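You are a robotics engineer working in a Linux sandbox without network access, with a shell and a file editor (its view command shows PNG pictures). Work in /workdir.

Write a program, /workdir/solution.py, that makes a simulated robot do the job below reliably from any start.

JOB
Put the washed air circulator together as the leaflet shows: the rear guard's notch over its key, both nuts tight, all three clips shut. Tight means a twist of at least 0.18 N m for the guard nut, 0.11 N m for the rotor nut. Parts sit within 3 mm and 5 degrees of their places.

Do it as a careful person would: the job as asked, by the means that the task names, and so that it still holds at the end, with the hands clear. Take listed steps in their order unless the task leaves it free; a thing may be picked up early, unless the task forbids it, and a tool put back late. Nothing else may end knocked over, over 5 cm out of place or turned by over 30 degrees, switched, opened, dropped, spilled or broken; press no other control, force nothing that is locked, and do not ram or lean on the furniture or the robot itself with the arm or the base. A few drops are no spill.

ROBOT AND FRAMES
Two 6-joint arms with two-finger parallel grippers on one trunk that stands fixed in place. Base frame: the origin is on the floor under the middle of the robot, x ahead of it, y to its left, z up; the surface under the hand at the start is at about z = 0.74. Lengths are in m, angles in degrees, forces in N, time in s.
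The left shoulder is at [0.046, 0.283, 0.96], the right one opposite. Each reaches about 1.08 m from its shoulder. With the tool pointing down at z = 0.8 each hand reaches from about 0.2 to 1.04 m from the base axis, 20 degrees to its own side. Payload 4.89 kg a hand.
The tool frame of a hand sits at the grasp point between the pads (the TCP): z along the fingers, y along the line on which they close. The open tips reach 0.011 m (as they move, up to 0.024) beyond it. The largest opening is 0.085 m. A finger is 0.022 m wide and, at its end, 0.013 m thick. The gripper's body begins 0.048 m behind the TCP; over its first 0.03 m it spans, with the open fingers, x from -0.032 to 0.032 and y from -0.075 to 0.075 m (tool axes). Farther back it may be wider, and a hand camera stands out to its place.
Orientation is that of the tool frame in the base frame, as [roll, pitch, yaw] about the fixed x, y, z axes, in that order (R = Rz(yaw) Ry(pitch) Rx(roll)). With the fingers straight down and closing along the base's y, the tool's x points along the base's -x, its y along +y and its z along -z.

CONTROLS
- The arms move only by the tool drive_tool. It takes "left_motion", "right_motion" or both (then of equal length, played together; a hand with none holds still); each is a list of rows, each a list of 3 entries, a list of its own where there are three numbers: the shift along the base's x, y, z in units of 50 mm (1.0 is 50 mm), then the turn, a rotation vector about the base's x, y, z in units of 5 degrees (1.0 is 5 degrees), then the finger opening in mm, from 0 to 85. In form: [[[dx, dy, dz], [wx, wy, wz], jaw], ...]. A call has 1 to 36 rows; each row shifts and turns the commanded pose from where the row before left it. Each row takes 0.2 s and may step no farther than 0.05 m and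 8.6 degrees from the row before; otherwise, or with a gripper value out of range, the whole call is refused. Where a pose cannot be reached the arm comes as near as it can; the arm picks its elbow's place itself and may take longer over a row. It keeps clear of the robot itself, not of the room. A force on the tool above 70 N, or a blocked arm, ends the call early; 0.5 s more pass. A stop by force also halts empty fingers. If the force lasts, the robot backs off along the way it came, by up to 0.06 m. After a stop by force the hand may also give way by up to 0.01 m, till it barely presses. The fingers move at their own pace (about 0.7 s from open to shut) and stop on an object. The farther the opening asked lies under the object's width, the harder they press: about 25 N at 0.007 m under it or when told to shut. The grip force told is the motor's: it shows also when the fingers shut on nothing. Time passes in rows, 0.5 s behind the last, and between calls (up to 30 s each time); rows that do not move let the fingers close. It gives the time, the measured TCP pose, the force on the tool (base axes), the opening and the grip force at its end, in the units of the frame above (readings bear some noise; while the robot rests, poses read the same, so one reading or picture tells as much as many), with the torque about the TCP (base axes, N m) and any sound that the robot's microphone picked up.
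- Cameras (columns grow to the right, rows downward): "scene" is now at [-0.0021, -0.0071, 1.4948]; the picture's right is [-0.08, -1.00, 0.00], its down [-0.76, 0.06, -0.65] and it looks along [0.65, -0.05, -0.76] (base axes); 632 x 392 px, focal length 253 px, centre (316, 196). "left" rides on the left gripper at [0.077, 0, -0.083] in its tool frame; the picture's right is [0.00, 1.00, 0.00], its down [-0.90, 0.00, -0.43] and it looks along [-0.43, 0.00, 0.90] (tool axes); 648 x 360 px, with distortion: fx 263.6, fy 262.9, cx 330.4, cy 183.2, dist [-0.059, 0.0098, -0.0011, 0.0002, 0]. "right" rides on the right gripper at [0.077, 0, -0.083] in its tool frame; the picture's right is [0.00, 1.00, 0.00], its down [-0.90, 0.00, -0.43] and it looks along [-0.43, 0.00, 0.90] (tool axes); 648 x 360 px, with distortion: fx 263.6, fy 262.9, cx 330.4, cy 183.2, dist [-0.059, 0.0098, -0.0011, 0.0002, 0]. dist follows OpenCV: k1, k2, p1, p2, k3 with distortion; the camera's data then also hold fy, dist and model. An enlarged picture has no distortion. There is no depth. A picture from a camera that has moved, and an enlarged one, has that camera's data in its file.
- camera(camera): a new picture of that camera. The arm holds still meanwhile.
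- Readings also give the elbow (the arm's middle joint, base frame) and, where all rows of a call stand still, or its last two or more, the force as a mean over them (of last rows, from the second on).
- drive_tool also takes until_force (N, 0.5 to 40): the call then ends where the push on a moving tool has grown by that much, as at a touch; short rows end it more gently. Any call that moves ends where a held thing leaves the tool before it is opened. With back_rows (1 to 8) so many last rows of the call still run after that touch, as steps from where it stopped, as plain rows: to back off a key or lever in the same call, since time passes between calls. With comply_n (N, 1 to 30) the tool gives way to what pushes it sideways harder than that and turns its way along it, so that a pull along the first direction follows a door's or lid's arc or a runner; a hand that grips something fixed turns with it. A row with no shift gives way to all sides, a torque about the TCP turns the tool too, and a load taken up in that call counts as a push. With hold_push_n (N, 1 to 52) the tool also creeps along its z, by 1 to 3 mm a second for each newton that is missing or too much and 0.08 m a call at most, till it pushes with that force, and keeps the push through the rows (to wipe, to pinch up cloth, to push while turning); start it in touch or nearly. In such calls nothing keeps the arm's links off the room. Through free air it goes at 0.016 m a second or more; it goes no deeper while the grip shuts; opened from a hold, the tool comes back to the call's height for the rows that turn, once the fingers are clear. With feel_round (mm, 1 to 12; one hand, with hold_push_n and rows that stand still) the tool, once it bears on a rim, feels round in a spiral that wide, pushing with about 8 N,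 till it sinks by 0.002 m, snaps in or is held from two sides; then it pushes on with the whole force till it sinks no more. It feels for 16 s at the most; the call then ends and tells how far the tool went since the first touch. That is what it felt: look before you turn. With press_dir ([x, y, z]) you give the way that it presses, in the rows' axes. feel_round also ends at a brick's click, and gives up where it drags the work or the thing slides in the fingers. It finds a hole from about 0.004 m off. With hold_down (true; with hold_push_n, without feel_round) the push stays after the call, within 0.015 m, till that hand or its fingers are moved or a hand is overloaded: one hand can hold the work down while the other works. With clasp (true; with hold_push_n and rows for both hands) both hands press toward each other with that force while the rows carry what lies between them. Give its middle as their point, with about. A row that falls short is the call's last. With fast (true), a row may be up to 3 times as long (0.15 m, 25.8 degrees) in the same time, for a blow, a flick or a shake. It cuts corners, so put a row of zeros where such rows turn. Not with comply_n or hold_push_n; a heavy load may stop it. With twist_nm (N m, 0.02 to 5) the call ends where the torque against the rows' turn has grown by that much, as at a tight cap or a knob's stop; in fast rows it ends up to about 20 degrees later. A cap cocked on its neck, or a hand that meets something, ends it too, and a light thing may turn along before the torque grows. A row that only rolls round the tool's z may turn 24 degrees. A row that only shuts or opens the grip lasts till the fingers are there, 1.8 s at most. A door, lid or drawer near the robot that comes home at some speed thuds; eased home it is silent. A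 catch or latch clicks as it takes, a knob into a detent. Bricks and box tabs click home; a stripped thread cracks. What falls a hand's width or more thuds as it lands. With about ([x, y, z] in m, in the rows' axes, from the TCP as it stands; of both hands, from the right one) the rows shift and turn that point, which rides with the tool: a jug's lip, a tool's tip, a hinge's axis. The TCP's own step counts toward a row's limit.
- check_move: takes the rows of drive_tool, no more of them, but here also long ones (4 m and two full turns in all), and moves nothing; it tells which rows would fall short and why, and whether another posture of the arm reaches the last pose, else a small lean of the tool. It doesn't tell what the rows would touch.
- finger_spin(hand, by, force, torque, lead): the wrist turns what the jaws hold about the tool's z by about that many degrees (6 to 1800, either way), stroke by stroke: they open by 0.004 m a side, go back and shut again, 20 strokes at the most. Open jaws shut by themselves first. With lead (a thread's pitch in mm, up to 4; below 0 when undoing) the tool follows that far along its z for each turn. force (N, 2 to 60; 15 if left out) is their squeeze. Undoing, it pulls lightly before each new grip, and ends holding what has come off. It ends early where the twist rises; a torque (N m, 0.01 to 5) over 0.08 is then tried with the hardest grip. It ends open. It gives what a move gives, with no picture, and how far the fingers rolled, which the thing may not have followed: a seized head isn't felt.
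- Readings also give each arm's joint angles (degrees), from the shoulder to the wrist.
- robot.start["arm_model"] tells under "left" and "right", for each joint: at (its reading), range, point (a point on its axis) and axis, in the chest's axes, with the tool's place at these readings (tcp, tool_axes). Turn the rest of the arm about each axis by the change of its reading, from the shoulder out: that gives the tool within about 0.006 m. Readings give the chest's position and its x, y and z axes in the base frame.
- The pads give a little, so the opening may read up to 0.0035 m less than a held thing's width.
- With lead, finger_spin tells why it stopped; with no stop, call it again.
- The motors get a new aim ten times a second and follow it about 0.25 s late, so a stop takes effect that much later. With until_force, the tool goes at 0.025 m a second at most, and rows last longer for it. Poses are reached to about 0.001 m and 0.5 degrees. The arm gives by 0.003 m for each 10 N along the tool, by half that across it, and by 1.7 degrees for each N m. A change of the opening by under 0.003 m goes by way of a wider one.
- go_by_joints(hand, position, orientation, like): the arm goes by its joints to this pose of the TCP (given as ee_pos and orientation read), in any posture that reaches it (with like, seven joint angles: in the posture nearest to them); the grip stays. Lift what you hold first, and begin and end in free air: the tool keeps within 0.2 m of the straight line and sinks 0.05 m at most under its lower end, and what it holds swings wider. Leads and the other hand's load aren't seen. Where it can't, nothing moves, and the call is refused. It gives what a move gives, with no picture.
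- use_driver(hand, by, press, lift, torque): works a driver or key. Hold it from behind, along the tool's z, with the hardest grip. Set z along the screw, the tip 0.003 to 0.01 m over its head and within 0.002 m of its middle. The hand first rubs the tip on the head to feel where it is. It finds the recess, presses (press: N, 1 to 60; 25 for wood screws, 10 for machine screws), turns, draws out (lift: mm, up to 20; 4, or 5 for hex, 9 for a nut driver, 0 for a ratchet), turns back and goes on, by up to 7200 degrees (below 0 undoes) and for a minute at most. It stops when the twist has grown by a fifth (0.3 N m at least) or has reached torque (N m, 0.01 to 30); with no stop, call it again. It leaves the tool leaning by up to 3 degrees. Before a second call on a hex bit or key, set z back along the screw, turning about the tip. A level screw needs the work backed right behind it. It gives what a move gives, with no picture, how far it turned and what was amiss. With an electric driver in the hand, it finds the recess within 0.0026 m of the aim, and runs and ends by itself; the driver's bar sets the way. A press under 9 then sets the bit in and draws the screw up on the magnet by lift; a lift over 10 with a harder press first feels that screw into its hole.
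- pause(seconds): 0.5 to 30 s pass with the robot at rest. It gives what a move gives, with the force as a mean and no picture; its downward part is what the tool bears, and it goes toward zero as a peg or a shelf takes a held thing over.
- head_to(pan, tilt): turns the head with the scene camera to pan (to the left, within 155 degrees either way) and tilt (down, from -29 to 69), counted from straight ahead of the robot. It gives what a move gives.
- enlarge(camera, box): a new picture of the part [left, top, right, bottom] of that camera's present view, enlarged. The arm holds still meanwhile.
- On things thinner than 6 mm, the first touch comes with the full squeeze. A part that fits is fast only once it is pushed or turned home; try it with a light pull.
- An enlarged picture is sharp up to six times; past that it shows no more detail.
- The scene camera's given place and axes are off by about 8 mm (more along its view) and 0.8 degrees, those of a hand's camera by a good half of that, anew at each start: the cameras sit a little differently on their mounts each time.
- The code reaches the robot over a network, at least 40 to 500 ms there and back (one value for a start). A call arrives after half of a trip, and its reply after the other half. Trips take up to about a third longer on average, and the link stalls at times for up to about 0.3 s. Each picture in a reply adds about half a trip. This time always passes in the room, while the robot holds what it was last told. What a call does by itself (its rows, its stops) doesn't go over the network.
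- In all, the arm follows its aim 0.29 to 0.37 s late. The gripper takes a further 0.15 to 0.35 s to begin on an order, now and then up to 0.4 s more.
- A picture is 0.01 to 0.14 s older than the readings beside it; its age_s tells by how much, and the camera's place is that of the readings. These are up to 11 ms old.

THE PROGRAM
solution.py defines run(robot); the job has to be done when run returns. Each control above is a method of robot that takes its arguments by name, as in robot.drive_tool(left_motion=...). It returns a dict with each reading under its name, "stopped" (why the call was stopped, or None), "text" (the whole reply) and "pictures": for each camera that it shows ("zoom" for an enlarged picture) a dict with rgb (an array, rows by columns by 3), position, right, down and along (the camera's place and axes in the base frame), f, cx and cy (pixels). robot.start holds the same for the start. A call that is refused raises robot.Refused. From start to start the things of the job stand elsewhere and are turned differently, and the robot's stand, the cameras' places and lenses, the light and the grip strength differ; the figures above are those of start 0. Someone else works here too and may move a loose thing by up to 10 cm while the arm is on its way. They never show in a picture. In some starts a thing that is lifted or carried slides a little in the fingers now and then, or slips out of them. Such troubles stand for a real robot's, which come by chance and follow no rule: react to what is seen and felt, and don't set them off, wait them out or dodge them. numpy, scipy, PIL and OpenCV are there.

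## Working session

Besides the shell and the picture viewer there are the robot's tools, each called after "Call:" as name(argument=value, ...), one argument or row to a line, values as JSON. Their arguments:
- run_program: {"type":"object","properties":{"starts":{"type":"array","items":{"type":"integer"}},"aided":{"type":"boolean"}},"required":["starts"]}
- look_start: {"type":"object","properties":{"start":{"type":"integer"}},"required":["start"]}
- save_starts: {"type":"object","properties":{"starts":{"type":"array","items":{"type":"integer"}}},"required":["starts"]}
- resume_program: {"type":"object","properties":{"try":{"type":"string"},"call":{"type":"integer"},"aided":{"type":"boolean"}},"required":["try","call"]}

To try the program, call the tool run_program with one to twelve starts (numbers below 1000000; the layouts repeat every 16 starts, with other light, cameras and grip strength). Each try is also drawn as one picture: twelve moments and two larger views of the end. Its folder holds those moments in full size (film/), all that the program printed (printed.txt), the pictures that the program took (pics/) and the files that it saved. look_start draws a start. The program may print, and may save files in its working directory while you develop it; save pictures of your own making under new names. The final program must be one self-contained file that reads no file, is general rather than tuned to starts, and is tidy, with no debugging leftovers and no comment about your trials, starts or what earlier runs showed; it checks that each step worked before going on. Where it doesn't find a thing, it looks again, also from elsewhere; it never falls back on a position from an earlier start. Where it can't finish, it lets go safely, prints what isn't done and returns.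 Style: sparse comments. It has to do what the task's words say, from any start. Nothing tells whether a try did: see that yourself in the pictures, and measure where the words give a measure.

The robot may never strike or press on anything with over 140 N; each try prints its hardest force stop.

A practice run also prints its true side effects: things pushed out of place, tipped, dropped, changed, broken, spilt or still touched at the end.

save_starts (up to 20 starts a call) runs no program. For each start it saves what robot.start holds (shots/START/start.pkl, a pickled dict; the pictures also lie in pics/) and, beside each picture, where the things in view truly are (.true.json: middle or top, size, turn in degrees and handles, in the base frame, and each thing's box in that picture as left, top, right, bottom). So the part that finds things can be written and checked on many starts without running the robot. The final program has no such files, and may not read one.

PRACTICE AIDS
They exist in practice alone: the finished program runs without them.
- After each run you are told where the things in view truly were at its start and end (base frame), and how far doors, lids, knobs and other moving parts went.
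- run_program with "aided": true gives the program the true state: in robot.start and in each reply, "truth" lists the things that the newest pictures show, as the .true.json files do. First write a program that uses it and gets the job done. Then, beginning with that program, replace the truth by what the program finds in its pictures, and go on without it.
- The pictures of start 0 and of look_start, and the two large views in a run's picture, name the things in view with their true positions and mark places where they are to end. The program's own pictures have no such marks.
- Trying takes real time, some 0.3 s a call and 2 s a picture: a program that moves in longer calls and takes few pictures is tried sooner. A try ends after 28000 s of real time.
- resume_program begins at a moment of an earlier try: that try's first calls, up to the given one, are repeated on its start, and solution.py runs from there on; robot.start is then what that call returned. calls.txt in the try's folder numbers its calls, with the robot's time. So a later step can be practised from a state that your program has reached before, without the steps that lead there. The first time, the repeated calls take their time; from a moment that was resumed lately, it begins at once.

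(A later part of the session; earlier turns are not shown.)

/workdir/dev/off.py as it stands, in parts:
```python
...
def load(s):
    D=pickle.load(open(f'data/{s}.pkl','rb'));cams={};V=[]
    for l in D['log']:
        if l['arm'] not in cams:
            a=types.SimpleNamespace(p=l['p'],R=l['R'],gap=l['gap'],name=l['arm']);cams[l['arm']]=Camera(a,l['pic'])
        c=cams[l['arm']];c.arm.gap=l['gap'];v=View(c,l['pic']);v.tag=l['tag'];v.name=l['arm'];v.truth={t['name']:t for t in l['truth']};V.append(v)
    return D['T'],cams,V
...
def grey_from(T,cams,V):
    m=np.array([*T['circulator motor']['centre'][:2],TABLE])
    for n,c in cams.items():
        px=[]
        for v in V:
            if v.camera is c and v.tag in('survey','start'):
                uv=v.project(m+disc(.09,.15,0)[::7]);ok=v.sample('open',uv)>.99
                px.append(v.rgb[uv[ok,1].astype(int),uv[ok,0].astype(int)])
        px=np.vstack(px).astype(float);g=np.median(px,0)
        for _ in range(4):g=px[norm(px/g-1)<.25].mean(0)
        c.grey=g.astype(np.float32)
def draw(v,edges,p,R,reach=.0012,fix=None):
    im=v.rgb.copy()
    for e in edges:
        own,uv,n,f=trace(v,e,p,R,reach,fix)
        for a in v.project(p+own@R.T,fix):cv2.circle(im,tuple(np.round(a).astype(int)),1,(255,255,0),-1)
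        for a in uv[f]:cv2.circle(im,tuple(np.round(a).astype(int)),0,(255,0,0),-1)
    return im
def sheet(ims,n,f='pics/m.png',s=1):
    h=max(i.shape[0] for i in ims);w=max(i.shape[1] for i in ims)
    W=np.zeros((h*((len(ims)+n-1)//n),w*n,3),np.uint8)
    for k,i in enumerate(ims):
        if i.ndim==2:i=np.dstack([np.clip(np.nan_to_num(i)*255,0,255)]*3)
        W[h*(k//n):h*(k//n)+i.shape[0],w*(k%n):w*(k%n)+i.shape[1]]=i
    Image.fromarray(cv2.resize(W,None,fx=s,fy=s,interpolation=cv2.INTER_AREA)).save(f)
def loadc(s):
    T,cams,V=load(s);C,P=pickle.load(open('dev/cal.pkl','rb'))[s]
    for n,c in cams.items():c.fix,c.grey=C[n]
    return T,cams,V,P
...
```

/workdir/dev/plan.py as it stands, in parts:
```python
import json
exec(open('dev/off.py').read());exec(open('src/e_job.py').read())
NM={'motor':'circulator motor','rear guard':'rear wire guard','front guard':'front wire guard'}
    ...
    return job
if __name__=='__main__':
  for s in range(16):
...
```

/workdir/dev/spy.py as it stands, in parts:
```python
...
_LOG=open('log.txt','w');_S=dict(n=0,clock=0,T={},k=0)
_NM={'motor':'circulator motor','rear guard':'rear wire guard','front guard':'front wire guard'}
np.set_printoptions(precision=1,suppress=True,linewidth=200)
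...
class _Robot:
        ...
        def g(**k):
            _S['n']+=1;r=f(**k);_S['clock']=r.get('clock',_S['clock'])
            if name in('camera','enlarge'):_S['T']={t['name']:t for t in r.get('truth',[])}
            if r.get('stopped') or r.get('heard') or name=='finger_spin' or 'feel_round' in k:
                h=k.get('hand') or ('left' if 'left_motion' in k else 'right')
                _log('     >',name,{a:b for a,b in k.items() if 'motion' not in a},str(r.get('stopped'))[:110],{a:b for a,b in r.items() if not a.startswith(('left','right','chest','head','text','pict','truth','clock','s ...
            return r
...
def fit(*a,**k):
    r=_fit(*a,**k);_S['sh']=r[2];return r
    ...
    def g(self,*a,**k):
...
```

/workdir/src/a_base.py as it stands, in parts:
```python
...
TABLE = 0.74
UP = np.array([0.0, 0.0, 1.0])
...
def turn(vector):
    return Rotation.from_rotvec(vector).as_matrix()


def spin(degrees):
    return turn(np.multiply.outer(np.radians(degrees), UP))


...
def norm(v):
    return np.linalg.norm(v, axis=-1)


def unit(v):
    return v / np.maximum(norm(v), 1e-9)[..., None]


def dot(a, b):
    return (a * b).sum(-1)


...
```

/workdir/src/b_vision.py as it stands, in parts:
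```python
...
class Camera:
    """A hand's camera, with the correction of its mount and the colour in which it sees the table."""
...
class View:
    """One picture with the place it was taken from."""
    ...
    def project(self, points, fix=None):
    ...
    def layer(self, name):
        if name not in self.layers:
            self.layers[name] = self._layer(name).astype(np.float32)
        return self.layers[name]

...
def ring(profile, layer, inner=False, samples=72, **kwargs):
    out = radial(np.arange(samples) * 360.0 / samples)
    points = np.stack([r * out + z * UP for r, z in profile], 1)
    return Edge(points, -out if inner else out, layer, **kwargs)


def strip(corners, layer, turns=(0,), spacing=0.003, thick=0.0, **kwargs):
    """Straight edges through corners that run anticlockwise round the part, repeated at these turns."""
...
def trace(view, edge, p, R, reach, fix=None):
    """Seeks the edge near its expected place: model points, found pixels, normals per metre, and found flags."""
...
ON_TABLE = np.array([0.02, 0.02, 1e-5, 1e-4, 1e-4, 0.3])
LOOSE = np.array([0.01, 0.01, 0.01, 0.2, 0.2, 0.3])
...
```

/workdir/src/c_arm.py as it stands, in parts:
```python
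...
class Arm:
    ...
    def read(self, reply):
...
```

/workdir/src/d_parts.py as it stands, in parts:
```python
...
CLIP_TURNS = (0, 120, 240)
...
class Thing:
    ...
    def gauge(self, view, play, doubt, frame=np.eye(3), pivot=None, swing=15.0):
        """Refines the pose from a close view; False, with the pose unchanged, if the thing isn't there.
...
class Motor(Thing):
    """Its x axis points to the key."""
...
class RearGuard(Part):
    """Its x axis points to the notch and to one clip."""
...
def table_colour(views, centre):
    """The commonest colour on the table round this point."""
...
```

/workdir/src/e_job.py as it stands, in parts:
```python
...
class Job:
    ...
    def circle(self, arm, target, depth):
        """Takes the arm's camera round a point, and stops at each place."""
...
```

```bash
cd /workdir; head -30 runs/018_start0/log.txt; echo; head -60 runs/018_start1/log.txt | cut -c1-220; echo; sed -n '30,90p' runs/018_start9/log.txt | cut -c1-240
```

```text
   0    0.0 ===== 0 finding the parts
   0    0.0 get_bearings
   2    3.3 survey
  16   20.8 find_motor
  16   20.8 candidates motor 1
  16   20.8    -> [array([ 734.1, -171.6])]
  16   20.8    -> find_motor True
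  16   20.8 calibrate left
  27   48.4    -> False [0. 0. 0. 0. 0. 0.] | err [-1.9  2.4  0.5] truetilt 0 dyaw -110.0
  27   48.4 survey
  40   67.3 find_motor
  40   67.3 candidates motor 1
  40   67.3    -> [array([ 734. , -172.9])]
  40   67.3    -> find_motor True
  40   67.3 calibrate left
  51   93.7    -> False [0. 0. 0. 0. 0. 0.] | err [-2.   1.1  0.5] truetilt 0 dyaw -110.0
  51   93.7 survey
  64  112.5 find_motor
  64  112.5 candidates motor 1
  64  112.5    -> [array([ 734. , -172.9])]
  64  112.5    -> find_motor True
  64  112.5 calibrate left
  75  139.4    -> False [0. 0. 0. 0. 0. 0.] | err [-2.   1.1  0.5] truetilt 0 dyaw -110.0
  75  139.4 !! TROUBLE the motor was not found
  75  139.4 stand_clear
  76  144.9 END

   0    0.0 ===== 0 finding the parts
   0    0.0 get_bearings
   2    3.3 survey
  16   21.6 find_motor
  16   21.6 candidates motor 1
  16   21.6    -> [array([745.6, 138.4])]
  16   21.6    -> find_motor True
  16   21.6 calibrate left
  27   48.4    -> True [ 1.5 -0.8 -1.1 -7.4 -6.9  4.7] | err [0.2 1.1 0.5] truetilt 0 dyaw 1.2
  27   48.4 calibrate right
  38   75.0    -> True [ 9.6 -0.7  5.   4.9  7.   3.1] | err [0.8 0.8 0.5] truetilt 0 dyaw 0.5
  38   75.0 sketch
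  38   75.0 candidates front guard 1
  38   75.0    -> [array([730., -96.])]
  38   75.0 candidates rotor 1
  38   75.0    -> [array([ 925.3, -160.7])]
  38   75.0 candidates rear guard 1
  38   75.0    -> [array([888., 364.])]
  38   75.0 candidates guard nut 1
  38   75.0    -> [array([916.,  84.])]
  38   75.0 candidates rotor nut 1
  38   75.0    -> [array([927.2, -60. ])]
  38   75.0 inspect rear guard
  41   90.8    gauge rear guard  ok [100  94 100  93  80  66] p [888.6 361.9   0. ] moved [ 0.6 -2.1  0. ] tilt 0.0 | err [0.1 1.5 0. ] truetilt 0 dyaw 0.8 0.2s
  41   90.8    -> inspect True
  41   90.8 inspect guard nut
  43   94.2    gauge guard nut  ok [79 93 83] p [913.9  80.6   0. ] moved [-2.1 -3.4  0. ] tilt 0.0 | err [-0.1  0.6 -0.5] truetilt 0 0.1s
  43   94.2    -> inspect True
  43   94.2 inspect rotor
  46  104.5    gauge rotor  ok [100 100] p [ 925.6 -160.4   -0. ] moved [ 0.3  0.3 -0. ] tilt 0.0 | err [-0.] truetilt 0 0.1s
  46  104.5    -> inspect True
  46  104.5 inspect rotor nut
  48  106.6    gauge rotor nut  ok [97] p [927. -60.  -0.] moved [-0.2 -0.  -0. ] tilt 0.0 | err [ 1.   1.  -0.5] truetilt 0 0.1s
  48  106.6    -> inspect True
  48  106.6 inspect front guard
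  50  109.2    gauge front guard  ok [100  94] p [729.9 -97.2   0. ] moved [-0.1 -1.2  0. ] tilt 0.0 | err [-0.1  0.8  0.5] truetilt 0 0.1s
  50  109.2    -> inspect True
  50  109.2 ===== 1 rear guard on
  51  110.4 mount rear guard
  51  110.4 pick rear guard
  51  110.4 approach rear guard
  51  110.4 plan_grip rear guard False
  51  110.4    -> left lean 18 (11, 0)
  54  120.4    gauge rear guard  FAIL [53 63 97 62 85 14] p [888.6 361.9   0. ] moved [0. 0. 0.] tilt 0.0 | err [0.1 1.5 0. ] truetilt 0 dyaw 0.8 0.3s
  54  120.4 !! TROUBLE the rear guard is not where it was
  54  120.4 recover rear guard
  56  123.7 find rear guard
  58  126.0 candidates rear guard
  58  126.0    -> [array([889.3, 361.3]), array([579. , 371.5]), array([561.2, 532.4])]
  58  126.0 inspect rear guard
  60  127.9    gauge rear guard  ok [ 94  87 100  93  94  29] p [888.6 361.9   0. ] moved [-0.8  0.5  0. ] tilt 0.0 | err [0.1 1.5 0. ] truetilt 0 dyaw 1.0 0.2s
  60  127.9    -> inspect True
  60  127.9 pick rear guard
  60  127.9 approach rear guard
  60  127.9 plan_grip rear guard False
  60  127.9    -> left lean 18 (11, 0)
  62  130.6    gauge rear guard  FAIL [51 58 91 56 85 14] p [888.6 361.9   0. ] moved [0. 0. 0.] tilt 0.0 | err [0.1 1.5 0. ] truetilt 0 dyaw 1.0 0.3s
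  62  130.6 !! TROUBLE the rear guard is not where it was
  62  130.6 recover rear guard
  64  133.8 find rear guard

  46  101.3    gauge rotor  ok [ 98 100] p [ 957.7 -132.7   -0. ] moved [ 4.2  1.4 -0. ] tilt 0.0 | err [-0.] truetilt 0 0.1s
  46  101.3    -> inspect True
  46  101.3 inspect rotor nut
  49  110.7    gauge rotor nut  ok [91] p [867.3 336.4   0. ] moved [ 0.1 -1.6  0. ] tilt 0.0 | err [-0.7 -0.6 -0.5] truetilt 0 0.1s
  49  110.7    -> inspect True
  49  110.7 inspect front guard
  51  115.6    gauge front guard  ok [100  95] p [737.5 -78.2   0. ] moved [ 0.1 -1.7  0. ] tilt 0.0 | err [-1.5 -1.2  0.5] truetilt 0 0.1s
  51  115.6    -> inspect True
  51  115.6 ===== 1 rear guard on
  52  116.7 mount rear guard
  52  116.7 pick rear guard
  52  116.7 approach rear guard
  52  116.7 plan_grip rear guard False
  52  116.7    -> left lean 18 (13, 0)
  54  123.7    gauge rear guard  ok [68 60 79 56 85 13] p [754.9 519.4   0. ] moved [1.3 0.9 0. ] tilt 0.0 | err [ 0.1 -0.2  0. ] truetilt 0 dyaw 0.0 0.2s
  59  131.1    gauge rear guard HELD ok [90 77 73 91 64 15] p [754.2 521.2  30.6] moved [-0.8  1.9  0.6] tilt 0.7 | err [ 0.1 -0.1  0.7] truetilt 1 dyaw 0.5 0.8s
  59  131.1 place rear guard
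  59  131.1 check_fan
  61  136.6    gauge motor  ok [68 83 83] p [760.2 174.3   0. ] moved [-0.6 -1.4  0. ] tilt 0.0 | err [-0.8 -1.7  0.5] truetilt 0 dyaw 4.4 0.1s
  61  136.6 lower rear guard
  63  143.0    gauge rear guard HELD ok [69 54 94 25  7 38] p [760.5 169.9 200.4] moved [ 0.7 -2.8  2.3] tilt 1.0 | err [-0.1 -2.2  1.6] truetilt 1 dyaw -1.5 0.9s
  68  150.5    gauge rear guard HELD FAIL [70 22 91 25 50 23] p [760.6 173.6 133.1] moved [0. 0. 0.] tilt 0.1 | err [-0.3 -1.7  1.1] truetilt 1 dyaw -1.5 0.9s
  72  157.0    gauge rear guard HELD ok [78 29 66 64 57 58] p [760.6 173.6 107.1] moved [-0.8 -0.7  1.9] tilt 2.8 | err [-0.4 -1.   0.2] truetilt 3 dyaw 0.9 0.8s
  72  157.0    -> lower False
  74  161.6    gauge rear guard HELD ok [78 54 95 20 50 23] p [761.1 173.6 196.2] moved [ 1.  -0.2  0.7] tilt 1.8 | err [ 0.2 -2.2  1.4] truetilt 3 dyaw -0.0 0.8s
  74  161.6 check_fan
  76  166.4    gauge motor  ok [65 90 80] p [760.2 175.5   0. ] moved [ 0.   1.2 -0. ] tilt 0.0 | err [-0.8 -0.5  0.5] truetilt 0 dyaw 5.9 0.1s
  76  166.4 lower rear guard
  78  170.3    gauge rear guard HELD ok [82 52 90 18  7 46] p [761.  176.1 199.8] moved [ 0.1 -1.   0.2] tilt 0.4 | err [-0.  -2.2  0.7] truetilt 1 dyaw -1.6 0.7s
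  83  177.9    gauge rear guard HELD FAIL [62 22 88 56 50 15] p [759.5 175.5 132.5] moved [0. 0. 0.] tilt 0.2 | err [-0.2 -3.   0.5] truetilt 1 dyaw -1.4 0.9s
  85  181.9      > drive_tool {'until_force': 2} stopped in row 7 (left hand): the force on the tool changed by as much as was asked; the commanded pose now li {} z 0.9027 gap 0.0068 F [-0.1, -1.6, 0.2]
  86  181.9    gauge rear guard HELD FAIL [67 27 70 60 57 25] p [760.9 176.1 122.7] moved [0. 0. 0.] tilt 0.5 | err [ 0.1 -2.1 -0.3] truetilt 2 dyaw -2.0 1.0s
  86  181.9    -> lower False
  88  186.3    gauge rear guard HELD ok [78 50 90 22 50 23] p [761.7 175.5 195.3] moved [0.2 0.2 0.5] tilt 0.6 | err [ 0.1 -2.   0.4] truetilt 1 dyaw -0.3 0.8s
  88  186.3 check_fan
  90  191.0    gauge motor  ok [66 90 83] p [760.3 175.5   0. ] moved [ 0.1 -0.   0. ] tilt 0.0 | err [-0.7 -0.5  0.5] truetilt 0 dyaw 8.4 0.1s
  90  191.0 lower rear guard
  92  194.9    gauge rear guard HELD ok [84 41 87 20 21 46] p [759.7 176.5 197.1] moved [-0.1  0.1  0.3] tilt 0.9 | err [-0.1 -2.3  0.9] truetilt 1 dyaw -1.4 1.0s
  97  202.3    gauge rear guard HELD ok [77 31 95 22 50 23] p [761.3 174.9 133.6] moved [ 0.   0.2 -0.4] tilt 0.2 | err [-0.2 -1.9  0.7] truetilt 1 dyaw -0.7 0.9s
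 101  209.8      > drive_tool {'until_force': 2} stopped in row 12 (left hand): the force on the tool changed by as much as was asked; the commanded pose now l {} z 0.8884 gap 0.0067 F [0.1, -0.4, -0.7]
 102  209.8    gauge rear guard HELD ok [74 31 66 62 71 15] p [760.2 173.7 108.3] moved [0.4 0.4 0.6] tilt 1.6 | err [-0.5 -1.7  0.3] truetilt 2 dyaw 0.7 1.3s
 102  209.8    -> lower False
 104  214.8    gauge rear guard HELD ok [80 52 91 25  7 38] p [760.2 173.7 195.3] moved [ 0.5 -0.5 -0.5] tilt 0.7 | err [ 0.3 -1.9  1.2] truetilt 1 dyaw -1.6 0.8s
 104  214.8 check_fan
 106  219.6    gauge motor  ok [69 90 83] p [760.  175.5   0. ] moved [-0.3  0.1 -0. ] tilt 0.0 | err [-1.  -0.5  0.5] truetilt 0 dyaw 10.7 0.2s
 106  219.6 lower rear guard
 108  223.6    gauge rear guard HELD ok [86 41 88 22 57 23] p [760.  176.8 196.6] moved [-0.4  0.1 -0.1] tilt 0.7 | err [-0.2 -1.7  0.6] truetilt 0 dyaw -0.4 0.9s
 112  229.9    gauge rear guard HELD FAIL [62 33 83 60 50 15] p [758.1 175.9 132.3] moved [0. 0. 0.] tilt 0.2 | err [-0.2 -2.1  1.3] truetilt 1 dyaw -0.4 1.0s
 115  235.1      > drive_tool {'until_force': 2} stopped in row 7 (left hand): the force on the tool changed by as much as was asked; the commanded pose now li {} z 0.8997 gap 0.0065 F [1.0, -3.7, -0.8]
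 116  235.1    gauge rear guard HELD ok [74 29 73 60 71 15] p [760.8 174.7 118.9] moved [-0.  -0.1 -0.1] tilt 1.1 | err [-0.5 -2.1  0.9] truetilt 1 dyaw 0.7 0.8s
 116  235.1    -> lower False
 118  239.2    gauge rear guard HELD ok [80 50 97 22  7 46] p [760.7 175.1 197.9] moved [ 0.3 -0.   0.3] tilt 0.1 | err [ 0.2 -1.9  0.9] truetilt 1 dyaw -1.3 0.8s
 118  239.2 !! TROUBLE the rear guard does not go on
 118  239.2 recover rear guard
 119  241.6 put_back
 121  250.7      > drive_tool {'until_force': 3} stopped in row 11 (left hand): the force on the tool changed by as much as was asked; the commanded pose now l {} z 0.7821 gap 0.0064 F [-0.2, 0.4, -0.3]
 121  250.7 let_go
 123  254.0 find rear guard
 125  256.5 candidates rear guard
 125  256.5    -> [array([754.7, 521.3]), array([1308.,  536.]), array([560., 620.])]
 125  256.5 inspect rear guard
```

```bash
cd /workdir && cat > dev/g.py <<'E'
exec(open('dev/off.py').read())
CLS={c.name:c for c in (Motor,RearGuard,GuardNut,Rotor,RotorNut,FrontGuard)}
NM={'motor':'circulator motor','rear guard':'rear wire guard','front guard':'front wire guard'}
def gauges(run):
    f=open(f'runs/{run}/gauges.pkl','rb');G=[]
    while 1:
        try:G.append(pickle.load(f))
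        except EOFError:return [dict(g,run=run) for g in G]
def view_of(g):
    v=View.__new__(View);v.__dict__.update(g['view']);v.camera=types.SimpleNamespace(fix=g['fix'],grey=g['grey'])
    fs=[f for f in glob.glob(f"runs/{g['run']}/pics/{g['n']:03d}_*.png")]
    v.rgb=np.array(Image.open(fs[0]).convert('RGB'));v.layers={'open':np.unpackbits(g['open'])[:v.rgb.shape[0]*v.rgb.shape[1]].reshape(v.rgb.shape[:2]).astype(np.float32)}
    return v
def regauge(g):
    t=CLS[g['name']]();t.p,t.R=g['p0'],g['R0'];v=view_of(g);ok=t.gauge(v,*g['a'],**g['k']);return t,v,ok
def pic(g,t=None,v=None):
    v=v or view_of(g);im=draw(v,CLS[g['name']].edges,*((t.p,t.R) if t else (g['p'],g['R'])))
    im[v.layer('open')<.5]=im[v.layer('open')<.5]*.7+[0,0,70]
    cv2.putText(im,f"{g['run'][4:]} {g['n']} {g['ok']}",(3,14),0,.5,(255,255,0),1);return im
if __name__=='__main__' and len(sys.argv)>1:
    ims=[]
    for a in sys.argv[1:]:
        run,ns=a.split(':');G={g['n']:g for g in gauges(run)}
        ims+=[pic(G[int(n)]) for n in ns.split(',')]
    sheet(ims,2 if len(ims)<=6 else 3,s=1.4 if len(ims)<=4 else 1)
E
python3 dev/g.py 018_start1:54 018_start9:54,59,61,68,72; ls runs/018_start0/pics | head -50 | tr '\n' ' '
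```

```text
000_left.json 000_left.png 000_right.json 000_right.png 000_scene.json 000_scene.png 007_left.json 007_left.png 010_right.json 010_right.png 012_left.json 012_left.png 014_right.json 014_right.png 017_left.json 017_left.png 019_right.json 019_right.png 023_zoom.json 023_zoom.png 026_zoom.json 026_zoom.png 028_zoom.json 028_zoom.png 031_zoom.json 031_zoom.png 033_zoom.json 033_zoom.png 037_left.json 037_left.png 039_right.json 039_right.png 042_left.json 042_left.png 044_right.json 044_right.png 046_left.json 046_left.png 049_right.json 049_right.png 053_zoom.json 053_zoom.png 056_zoom.json 056_zoom.png 058_zoom.json 058_zoom.png 061_zoom.json 061_zoom.png 063_zoom.json 063_zoom.png Traceback (most recent call last):
  File "/workdir/dev/g.py", line 24, in <module>
    ims+=[pic(G[int(n)]) for n in ns.split(',')]
          ~~~^^^^^^^^^^^
  File "/workdir/dev/g.py", line 17, in pic
    v=v or view_of(g);im=draw(v,CLS[g['name']].edges,*((t.p,t.R) if t else (g['p'],g['R'])))
           ~~~~~~~^^^
  File "/workdir/dev/g.py", line 12, in view_of
    v.rgb=np.array(Image.open(fs[0]).convert('RGB'));v.layers={'open':np.unpackbits(g['open'])[:v.rgb.shape[0]*v.rgb.shape[1]].reshape(v.rgb.shape[:2]).astype(np.float32)}
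                              ~~^^^
IndexError: list index out of range
```

View /workdir/pics/m.png

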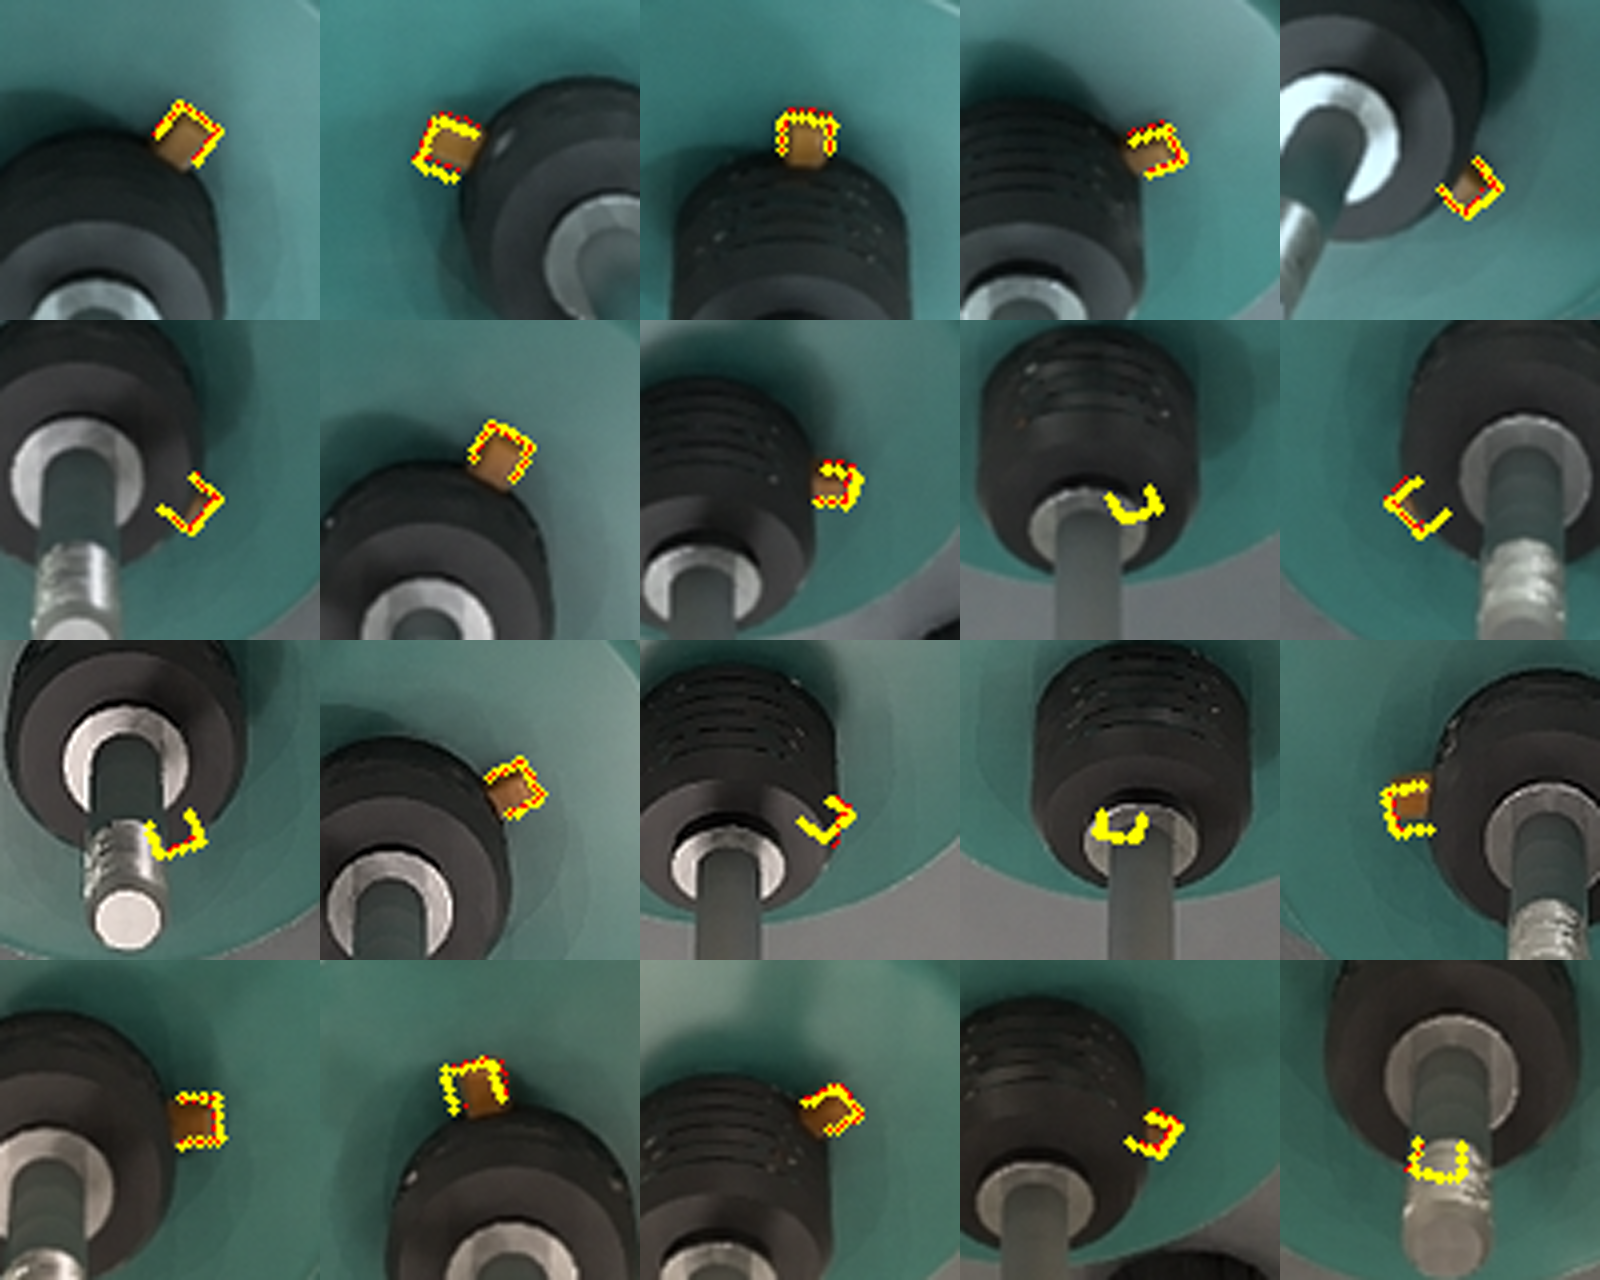

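```bash
cd /workdir && cat runs/018_start0/pics/023_zoom.json | head -c 600; echo; head -30 runs/018_start0/calls.txt | cut -c1-100; python3 - <<'E'
s=open('dev/g.py').read()
s=s.replace('''    fs=[f for f in glob.glob(f"runs/{g['run']}/pics/{g['n']:03d}_*.png")]
''','''    fs=min((norm(np.subtract(j['position'],v.position))+abs(j['cx']-.5-v.centre[0])*1e-3+abs(j['f']-v.focal[0])*1e-3+1e-6*abs(int(os.path.basename(f)[:3])-1.2*g['n']),f[:-4]+'png') for f,j in metas(g['run']))[1:]
''').replace('def view_of(g):','''import json,functools
@functools.cache
def metas(run):return [(f,json.load(open(f))) for f in sorted(glob.glob(f'runs/{run}/pics/*.json')) if 'true' not in f]
def view_of(g):''')
open('dev/g.py','w').write(s)
E
python3 dev/g.py 018_start1:54 018_start9:54,59,61,68,72
```

```text
{"position": [0.6403, -0.1103, 1.0524], "right": [0.5399, 0.8417, 0.0001], "down": [0.6847, -0.4391, 0.5817], "along": [0.4897, -0.314, -0.8134], "f": 482.1, "cx": 325.7, "cy": 291.1, "age_s": 0.099}
1 1.9 s drive_tool
2 3.3 s drive_tool
3 5.6 s drive_tool
4 7.6 s drive_tool
5 9.7 s drive_tool
6 9.8 s camera
7 12.0 s drive_tool
8 12.1 s camera
9 14.3 s drive_tool
10 14.3 s camera
11 16.5 s drive_tool
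12 16.6 s camera
13 18.8 s drive_tool
14 18.8 s camera
15 20.8 s drive_tool
16 20.9 s camera
17 27.7 s drive_tool
18 31.9 s drive_tool
19 31.9 s enlarge
20 36.4 s drive_tool
21 36.4 s enlarge
22 40.5 s drive_tool
23 40.5 s enlarge
24 44.3 s drive_tool
25 44.4 s enlarge
26 48.4 s drive_tool
27 48.5 s enlarge
28 53.7 s drive_tool
29 55.9 s drive_tool
30 56.0 s camera
```

View /workdir/pics/m.png

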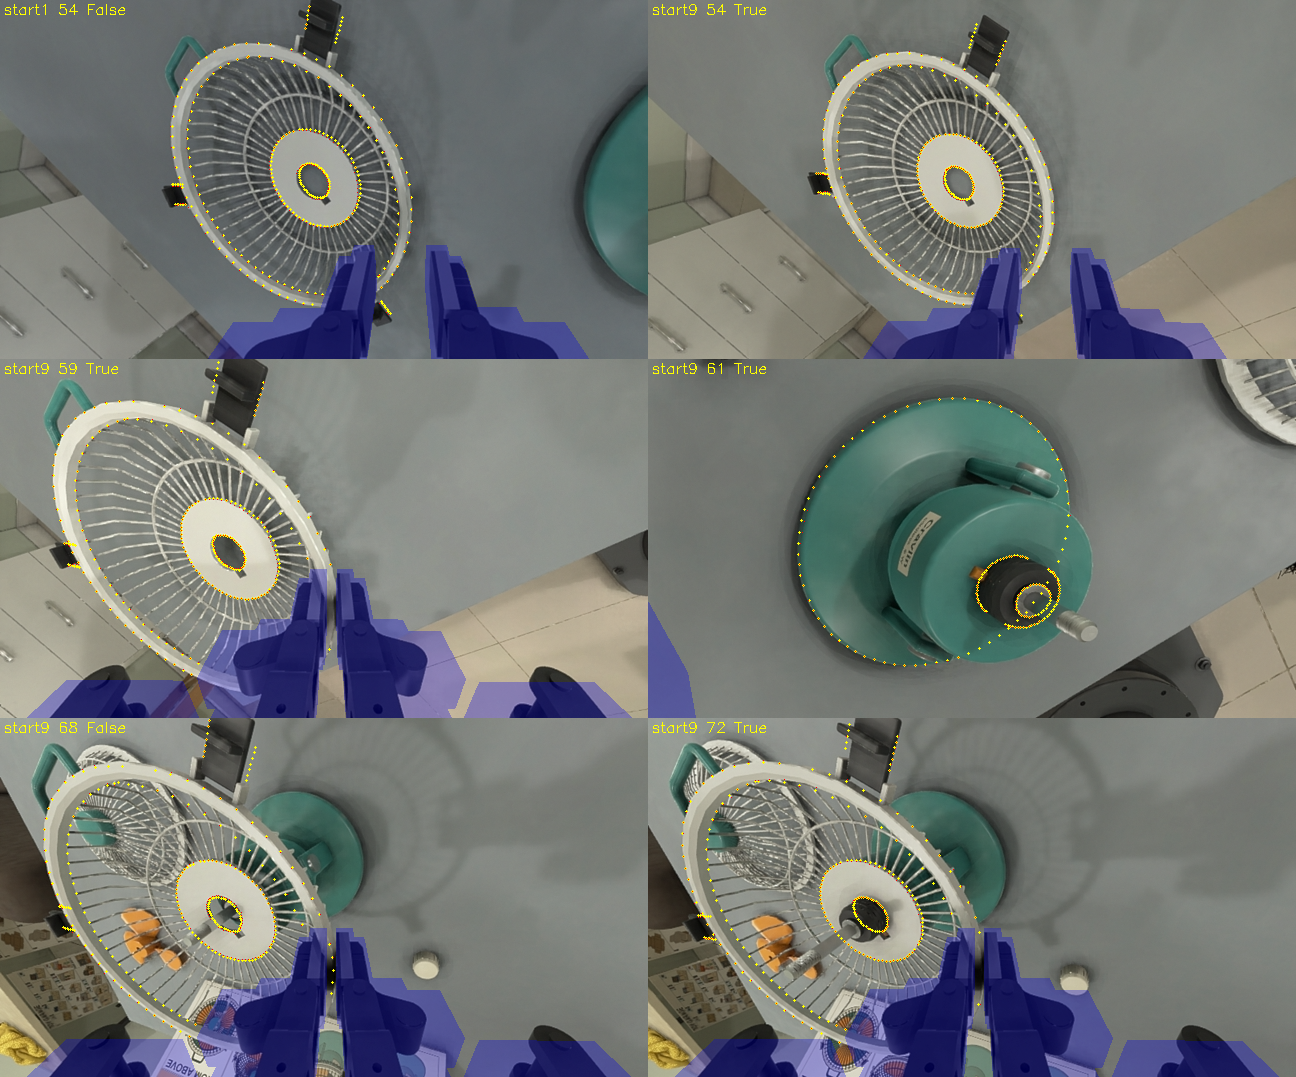

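```bash
cd /workdir && cat > dev/t11.py <<'E'
import sys;sys.argv=sys.argv[:1]
exec(open('dev/g.py').read())
G={g['n']:g for g in gauges('018_start9')};g=G[59];v=view_of(g)
k=3
im=cv2.resize(v.rgb[:, :400],None,fx=k,fy=k,interpolation=cv2.INTER_CUBIC)
for e in RearGuard.edges:
    own,uv,n,f=trace(v,e,g['p'],g['R'],.0012)
    for a in v.project(g['p']+own@g['R'].T):cv2.circle(im,tuple(np.round((a+.5)*k-.5).astype(int)),1,(255,0,0),-1)
sheet([im],1,s=1.2)
E
python3 dev/t11.py; cat dev/shape.py | head -70
```

```text
exec(open('dev/off.py').read())
SH={'motor':[('base',[[.0745,.002],[.074,.012]],'green',False,1),('boss',[[.0138,.105],[.0138,.121]],'not green',False,1),('collar',[[.007,.125],[.007,.128]],'light',False,.002)],
'rear wire guard':[('plate',[[.0398,.001],[.0398,.0035]],'light',False,1),('hole',[[.0145,.0],[.0145,.0035]],'light',True,.004),('rimo',[[.0912,.035],[.0912,.042]],'light',False,1),('rimi',[[.085,.035],[.085,.042]],'light',True,.003)],
'guard nut':[('out',[[.022,.0],[.0215,.015]],'shade',False,1),('bore',[[.0135,.015]],'light',True,.002)],
'rotor nut':[('out',[[.0137,.0],[.0137,.017],[.012,.021]],'cream',False,1)],
'front wire guard':[('knob',[[.0215,.047],[.0215,.056],[.019,.059]],'green',False,1),('rim',[[.0905,.006],[.0905,.012]],'light',False,.004)],
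'rotor':[('bore',[[.0044,.028]],'light',True,.004)]}
def edges(n):return [ring(pr,l,i,reach=r) for _,pr,l,i,r in SH[n]]
DATA=[]
for s in STARTS:
    T,cams,V=load(s);grey_from(T,cams,V);P={}
    for n in SH:
        vs=[v for v in V if v.tag==n]
        if vs:P[n]=[np.array([*T['circulator motor' if n=='motor' else n]['centre'][:2],TABLE]),vs]
    t=T['rear wire guard'];P['rear wire guard'][0]+=.0095*radial(t['yaw']-90)
    for c in cams.values():
        p,R,sh,c.fix=fit([v for v in P['motor'][1] if v.camera is c],edges('motor')[:2],P['motor'][0],np.eye(3),reach=.016,calibrate=True)
    for v in V:v.layers.pop('open',None)
    for n,(p,vs) in P.items():P[n][0]=fit(vs,edges(n),p,np.eye(3),reach=.008)[0]
    DATA.append((s,T,cams,V,P))
keys=[(n,k,j,d) for n in SH for k,e in enumerate(SH[n]) for j in range(len(e[1])) for d in (0,1)]
x0=np.array([SH[n][k][1][j][d] for n,k,j,d in keys])
for it,win in enumerate((.003,.002,.0015,.0012,.0012)):
    S=np.eye(len(keys))/.0003**2;x=np.array([SH[n][k][1][j][d] for n,k,j,d in keys]);b=(x-x0)/.0003**2;back=[];stat={}
    for s,T,cams,V,P in DATA:
        J=[];r=[];W=[]
        for a,(n,(p,vs)) in enumerate(P.items()):
            for k,e in enumerate(edges(n)):
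                for v in vs:
                    own,uv,nn,f=trace(v,e,p,np.eye(3),win)
                    F=lambda q,fix=None:dot(v.project(q,fix)-uv,nn)
                    m=F(p+own);j=np.zeros((len(m),len(keys)+24));o=len(keys)
                    alt=norm(np.c_[norm(own[:,:2]),own[:,2]][:,None]-np.array(SH[n][k][1])).argmin(1)
                    for d,dv in enumerate((unit(own*[1,1,0]),UP)):j[np.arange(len(m)),keys.index((n,k,0,d))+2*alt]=(F(p+own+1e-6*dv)-m)/1e-6
                    for d in range(2):j[:,o+12+2*a+d]=(F(p+own+1e-6*np.eye(3)[d])-m)/1e-6
                    for d in range(6):j[:,o+6*(v.name=='right')+d]=(F(p+own,v.camera.fix+1e-6*np.eye(6)[d])-m)/1e-6
                    J.append(j);r.append(m);W.append(f/(1+(m/(.25*win))**2)/.001**2);stat.setdefault((n,k),[]).append(np.where(f,abs(m),1))
        J=np.vstack(J);r=np.concatenate(r);W=np.concatenate(W);H=J.T@(W[:,None]*J);g=J.T@(W*r);o=len(keys)
        pri=np.r_[MOUNT_DOUBT,MOUNT_DOUBT,[.02]*12]**-2;H[o:,o:]+=np.diag(pri);g[o:o+12]+=pri[:12]*np.r_[cams['left'].fix,cams['right'].fix]
        K=np.linalg.solve(H[o:,o:],np.c_[H[o:,:o],g[o:]]);S+=H[:o,:o]-H[:o,o:]@K[:,:-1];b+=g[:o]-H[:o,o:]@K[:,-1];back.append(K)
    dx=-np.linalg.solve(S,b)
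    for (n,k,j,d),v in zip(keys,dx):SH[n][k][1][j][d]+=v
    for K,(s,T,cams,V,P) in zip(back,DATA):
        dy=-K[:,-1]-K[:,:-1]@dx;cams['left'].fix+=dy[:6];cams['right'].fix+=dy[6:12]
        for a,n in enumerate(P):P[n][0][:2]+=dy[12+2*a:14+2*a]
for n in SH:
    for k,e in enumerate(SH[n]):a=np.concatenate(stat[n,k]);print(n,e[0],np.round(e[1],4).tolist(),'med %.2f inl %.2f'%(np.median(a)*1e3,(a<.0007).mean()))
for s,T,cams,V,P in DATA:
    print(s,*[np.round(np.r_[c.fix[:3]*1e3,np.degrees(c.fix[3:])],1) for c in cams.values()],*[np.round((P[n][0][:2]-T['circulator motor' if n=='motor' else n]['centre'][:2])*1e3,1) for n in P if n not in('rotor','rear wire guard')])
pickle.dump({s:({n:(c.fix,c.grey) for n,c in cams.items()},{n:P[n][0] for n in P}) for s,T,cams,V,P in DATA},open('dev/cal.pkl','wb'))
ims=[]
for s,T,cams,V,P in (DATA[0],DATA[4],DATA[9]):
    for n,(p,vs) in P.items():ims.append(draw(vs[min(2,len(vs)-1)],edges(n),p,np.eye(3))[:,90:-90])
sheet(ims,6,s=.7)
```

View /workdir/pics/m.png

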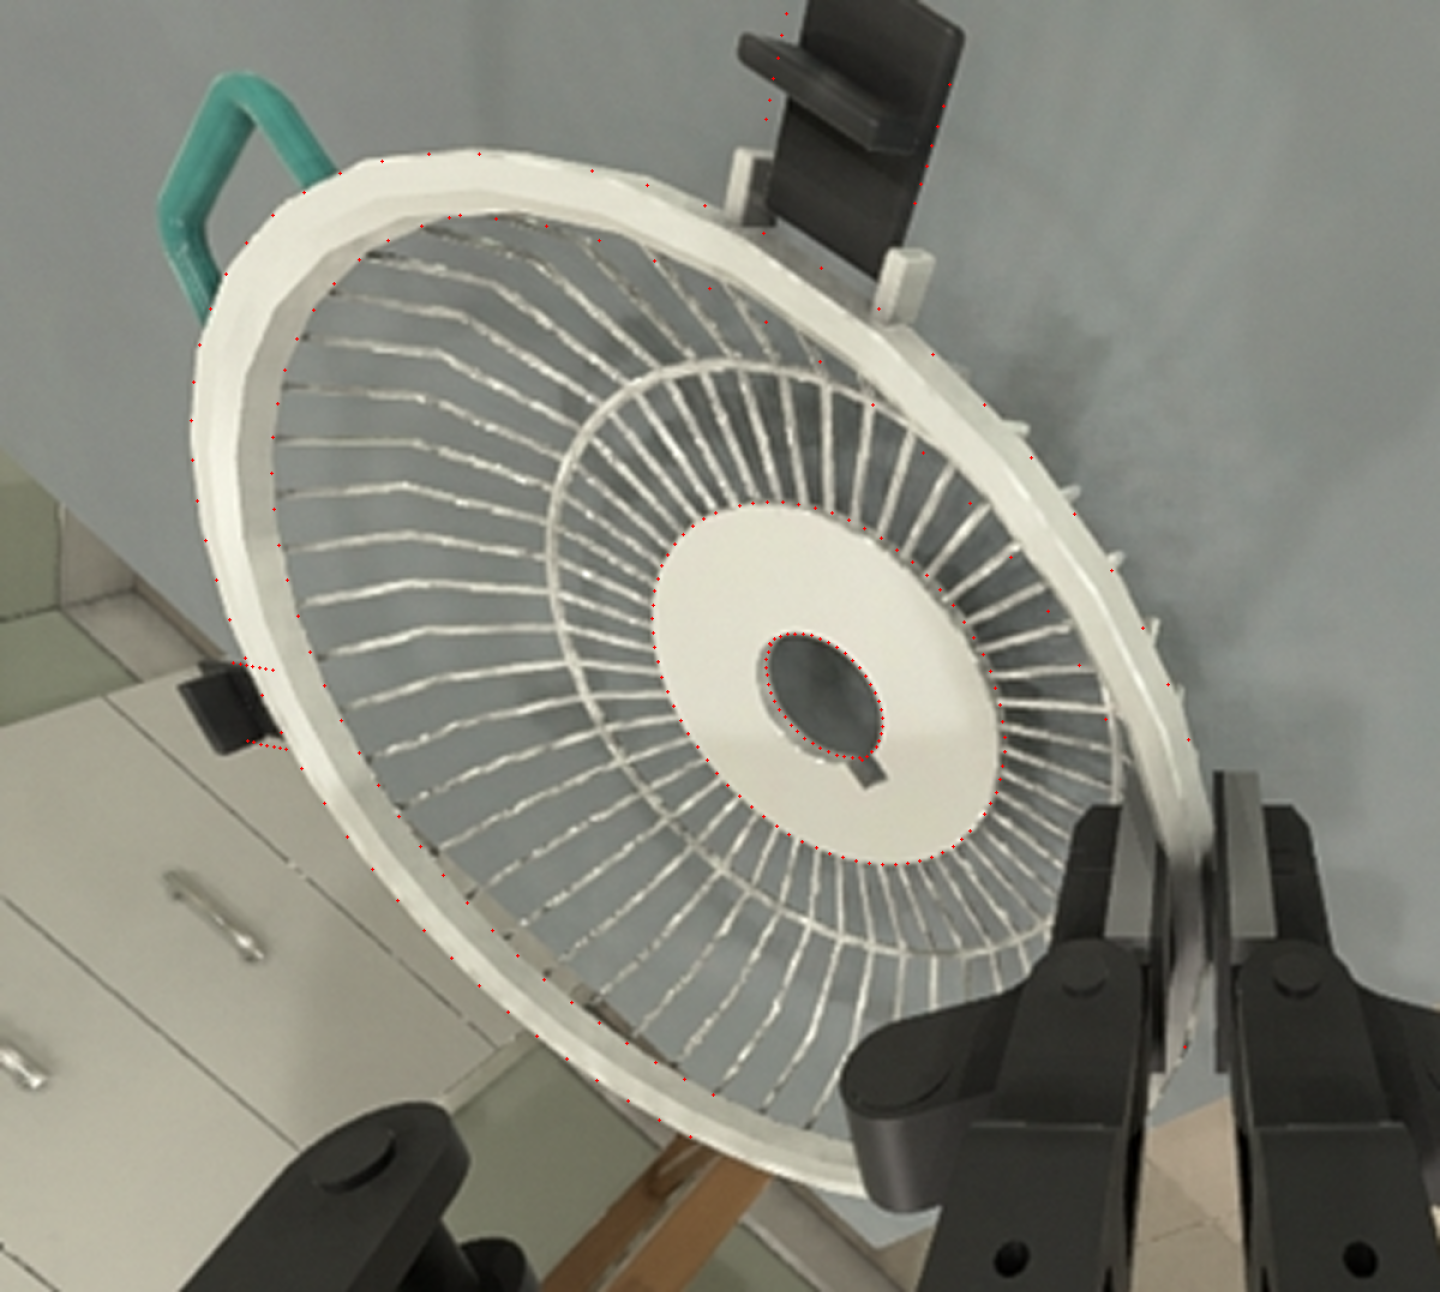

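```bash
cd /workdir && cat > dev/shape2.py <<'E'
import sys;sys.argv=sys.argv[:1]
exec(open('dev/g.py').read())
def refine(SH,DATA,iters=(.003,.002,.0015,.0012,.0012,.0012)):
    edges=lambda:[ring(pr,l,i,reach=r,**(k[0] if k else {})) for _,pr,l,i,r,*k in SH]
    keys=[(k,j,d) for k,e in enumerate(SH) for j in range(len(e[1])) for d in (0,1)]
    get=lambda:np.array([SH[k][1][j][d] for k,j,d in keys]);x0=get();o=len(keys)
    for win in iters:
        S=np.eye(o)/.0005**2;b=(get()-x0)/.0005**2;back=[];stat={}
        for D in DATA:
            v,p,R,doubt=D;J=[];r=[];W=[]
            for k,e in enumerate(edges()):
                own,uv,nn,f=trace(v,e,p,R,win);F=lambda q:dot(v.project(q)-uv,nn);q=p+own@R.T
                m=F(q);j=np.zeros((len(m),o+6))
                alt=norm(np.c_[norm(own[:,:2]),own[:,2]][:,None]-np.array(SH[k][1])).argmin(1)
                for d,dv in enumerate((unit(own*[1,1,0]),UP)):j[np.arange(len(m)),keys.index((k,0,d))+2*alt]=(F(q+1e-6*dv@R.T)-m)/1e-6
                for d in range(3):j[:,o+d]=(F(q+1e-6*np.eye(3)[d])-m)/1e-6;j[:,o+3+d]=(F(q+np.cross(1e-6*np.eye(3)[d],q-p))-m)/1e-6
                J.append(j);r.append(m);W.append(f/(1+(m/(.25*win))**2)/.001**2);stat.setdefault(k,[]).append(np.where(f,abs(m),1))
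            J=np.vstack(J);r=np.concatenate(r);W=np.concatenate(W);H=J.T@(W[:,None]*J);g=J.T@(W*r);H[o:,o:]+=np.diag(np.r_[doubt[:5],1e-5]**-2.)
            K=np.linalg.solve(H[o:,o:],np.c_[H[o:,:o],g[o:]]);S+=H[:o,:o]-H[:o,o:]@K[:,:-1];b+=g[:o]-H[:o,o:]@K[:,-1];back.append(K)
        dx=-np.linalg.solve(S,b)
        for (k,j,d),v in zip(keys,dx):SH[k][1][j][d]+=v
        for K,D in zip(back,DATA):dy=-K[:,-1]-K[:,:-1]@dx;D[1]=D[1]+dy[:3];D[2]=turn(dy[3:])@D[2]
    for k,e in enumerate(SH):a=np.concatenate(stat[k]);print(e[0],np.round(e[1],4).tolist(),'med %.2f inl %.2f'%(np.median(a)*1e3,(a<.0007).mean()))
if __name__=='__main__':
    DATA=[]
    for s in STARTS:
        T,cams,V,P=loadc(s);DATA.append([[v for v in V if v.tag=='rear wire guard'][0],P['rear wire guard'],spin(T['rear wire guard']['yaw']-90),ON_TABLE])
    for run in('018_start1','018_start9'):
        for g in gauges(run):
            if g['name']=='rear guard':DATA.append([view_of(g),g['p'],g['R'],LOOSE if g['held'] else ON_TABLE])
    SH=[('plate',[[.0397,.001],[.0398,.0036]],'light',False,1),('hole',[[.0152,.0002],[.0145,.0035]],'light',True,.004),('rimo',[[.0912,.035],[.0912,.042]],'light',False,1),('rimi',[[.0855,.035],[.085,.039],[.089,.042]],'light',True,.003)]
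    refine(SH,DATA)
    for z,th,y in itertools.product((.0335,.0345,.0355),(.0015,.0025),(.0075,.008)):
        E=[strip([(a,yy,z),(b,yy,z)],'shade',CLIP_TURNS,.002,th,reach=.004) for a,b,yy in((.101,.109,-y),(.109,.101,y))];ms=[]
        for v,p,R,_ in DATA:
            R=fit([v],E,p,R,np.array([1e-5]*5+[.3]),.002)[1]
            for e in E:own,uv,nn,f=trace(v,e,p,R,.0012);ms.append(np.where(f,abs(dot(v.project(p+own@R.T)-uv,nn)),1))
        ms=np.concatenate(ms);print(z,th,y,'%.2f %.2f'%(np.median(ms)*1e3,(ms<.0007).mean()),end=' | ')
E
python3 dev/shape2.py; cat > dev/t12.py <<'E'
import sys;sys.argv=sys.argv[:1]
exec(open('dev/g.py').read())
def runviews(run):
    out=[];M=metas(run);cams={}
    for n in('left','right'):
        f,j=[m for m in M if m[0].endswith(f'000_{n}.json')][0];s=int(run.split('start')[1])
        st=pickle.load(open(f'shots/{s%16}/start.pkl','rb'))
        a=types.SimpleNamespace(p=np.array(st[n+'_ee_pos']),R=Rotation.from_euler('xyz',st[n+'_orientation'],degrees=True).as_matrix(),gap=.085,name=n)
        cams[n]=Camera(a,j)
    return cams,[(os.path.basename(f)[:-5],dict(j,rgb=np.array(Image.open(f[:-4]+'png').convert('RGB')))) for f,j in M]
if __name__=='__main__':
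  ims=[]
  for run,c in(('018_start0',(.734,-.1716)),('018_start5',(.804,-.256))):
    cams,P=runviews(run);cam=cams['left'];m=Motor();m.p=np.array([*c,TABLE])
    cam.grey=table_colour([View(cam,p) for n,p in P[:8] if 'left' in n],m.p)
    vs=[View(cam,p) for n,p in P if 'zoom' in n][:5]
    p,R,sh,cam.fix=fit(vs,m.edges[:2],m.p,m.R,reach=.016,calibrate=True);print(cam.grey,sh,cam.fix)
    ims+=[draw(v,m.edges[:2],p,R) for v in vs]
  sheet(ims,3,s=.8)
E
python3 dev/t12.py
```

```text
plate [[0.0392, 0.0025], [0.0398, 0.0039]] med 0.09 inl 0.99
hole [[0.0166, 0.002], [0.0145, 0.0038]] med 0.07 inl 0.92
rimo [[0.0913, 0.0343], [0.0918, 0.0423]] med 0.17 inl 0.91
rimi [[0.0861, 0.0355], [0.0856, 0.0391], [0.089, 0.042]] med 0.21 inl 0.79
0.0335 0.0015 0.0075 0.50 0.62 | 0.0335 0.0015 0.008 0.48 0.59 | 0.0335 0.0025 0.0075 0.36 0.71 | 0.0335 0.0025 0.008 0.49 0.61 | 0.0345 0.0015 0.0075 0.34 0.73 | 0.0345 0.0015 0.008 0.37 0.68 | 0.0345 0.0025 0.0075 0.22 0.80 | 0.0345 0.0025 0.008 0.44 0.68 | 0.0355 0.0015 0.0075 0.23 0.81 | 0.0355 0.0015 0.008 0.36 0.74 | 0.0355 0.0025 0.0075 0.16 0.81 | 0.0355 0.0025 0.008 0.46 0.66 | [115. 136. 141.] [0.0417 0.6944] [ 0.0012 -0.0039  0.011   0.0001  0.0029  0.0011]
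[131. 134. 139.] [0.4222 0.7222] [ 0.0003  0.0025 -0.0031  0.0023  0.0048  0.0019]
```

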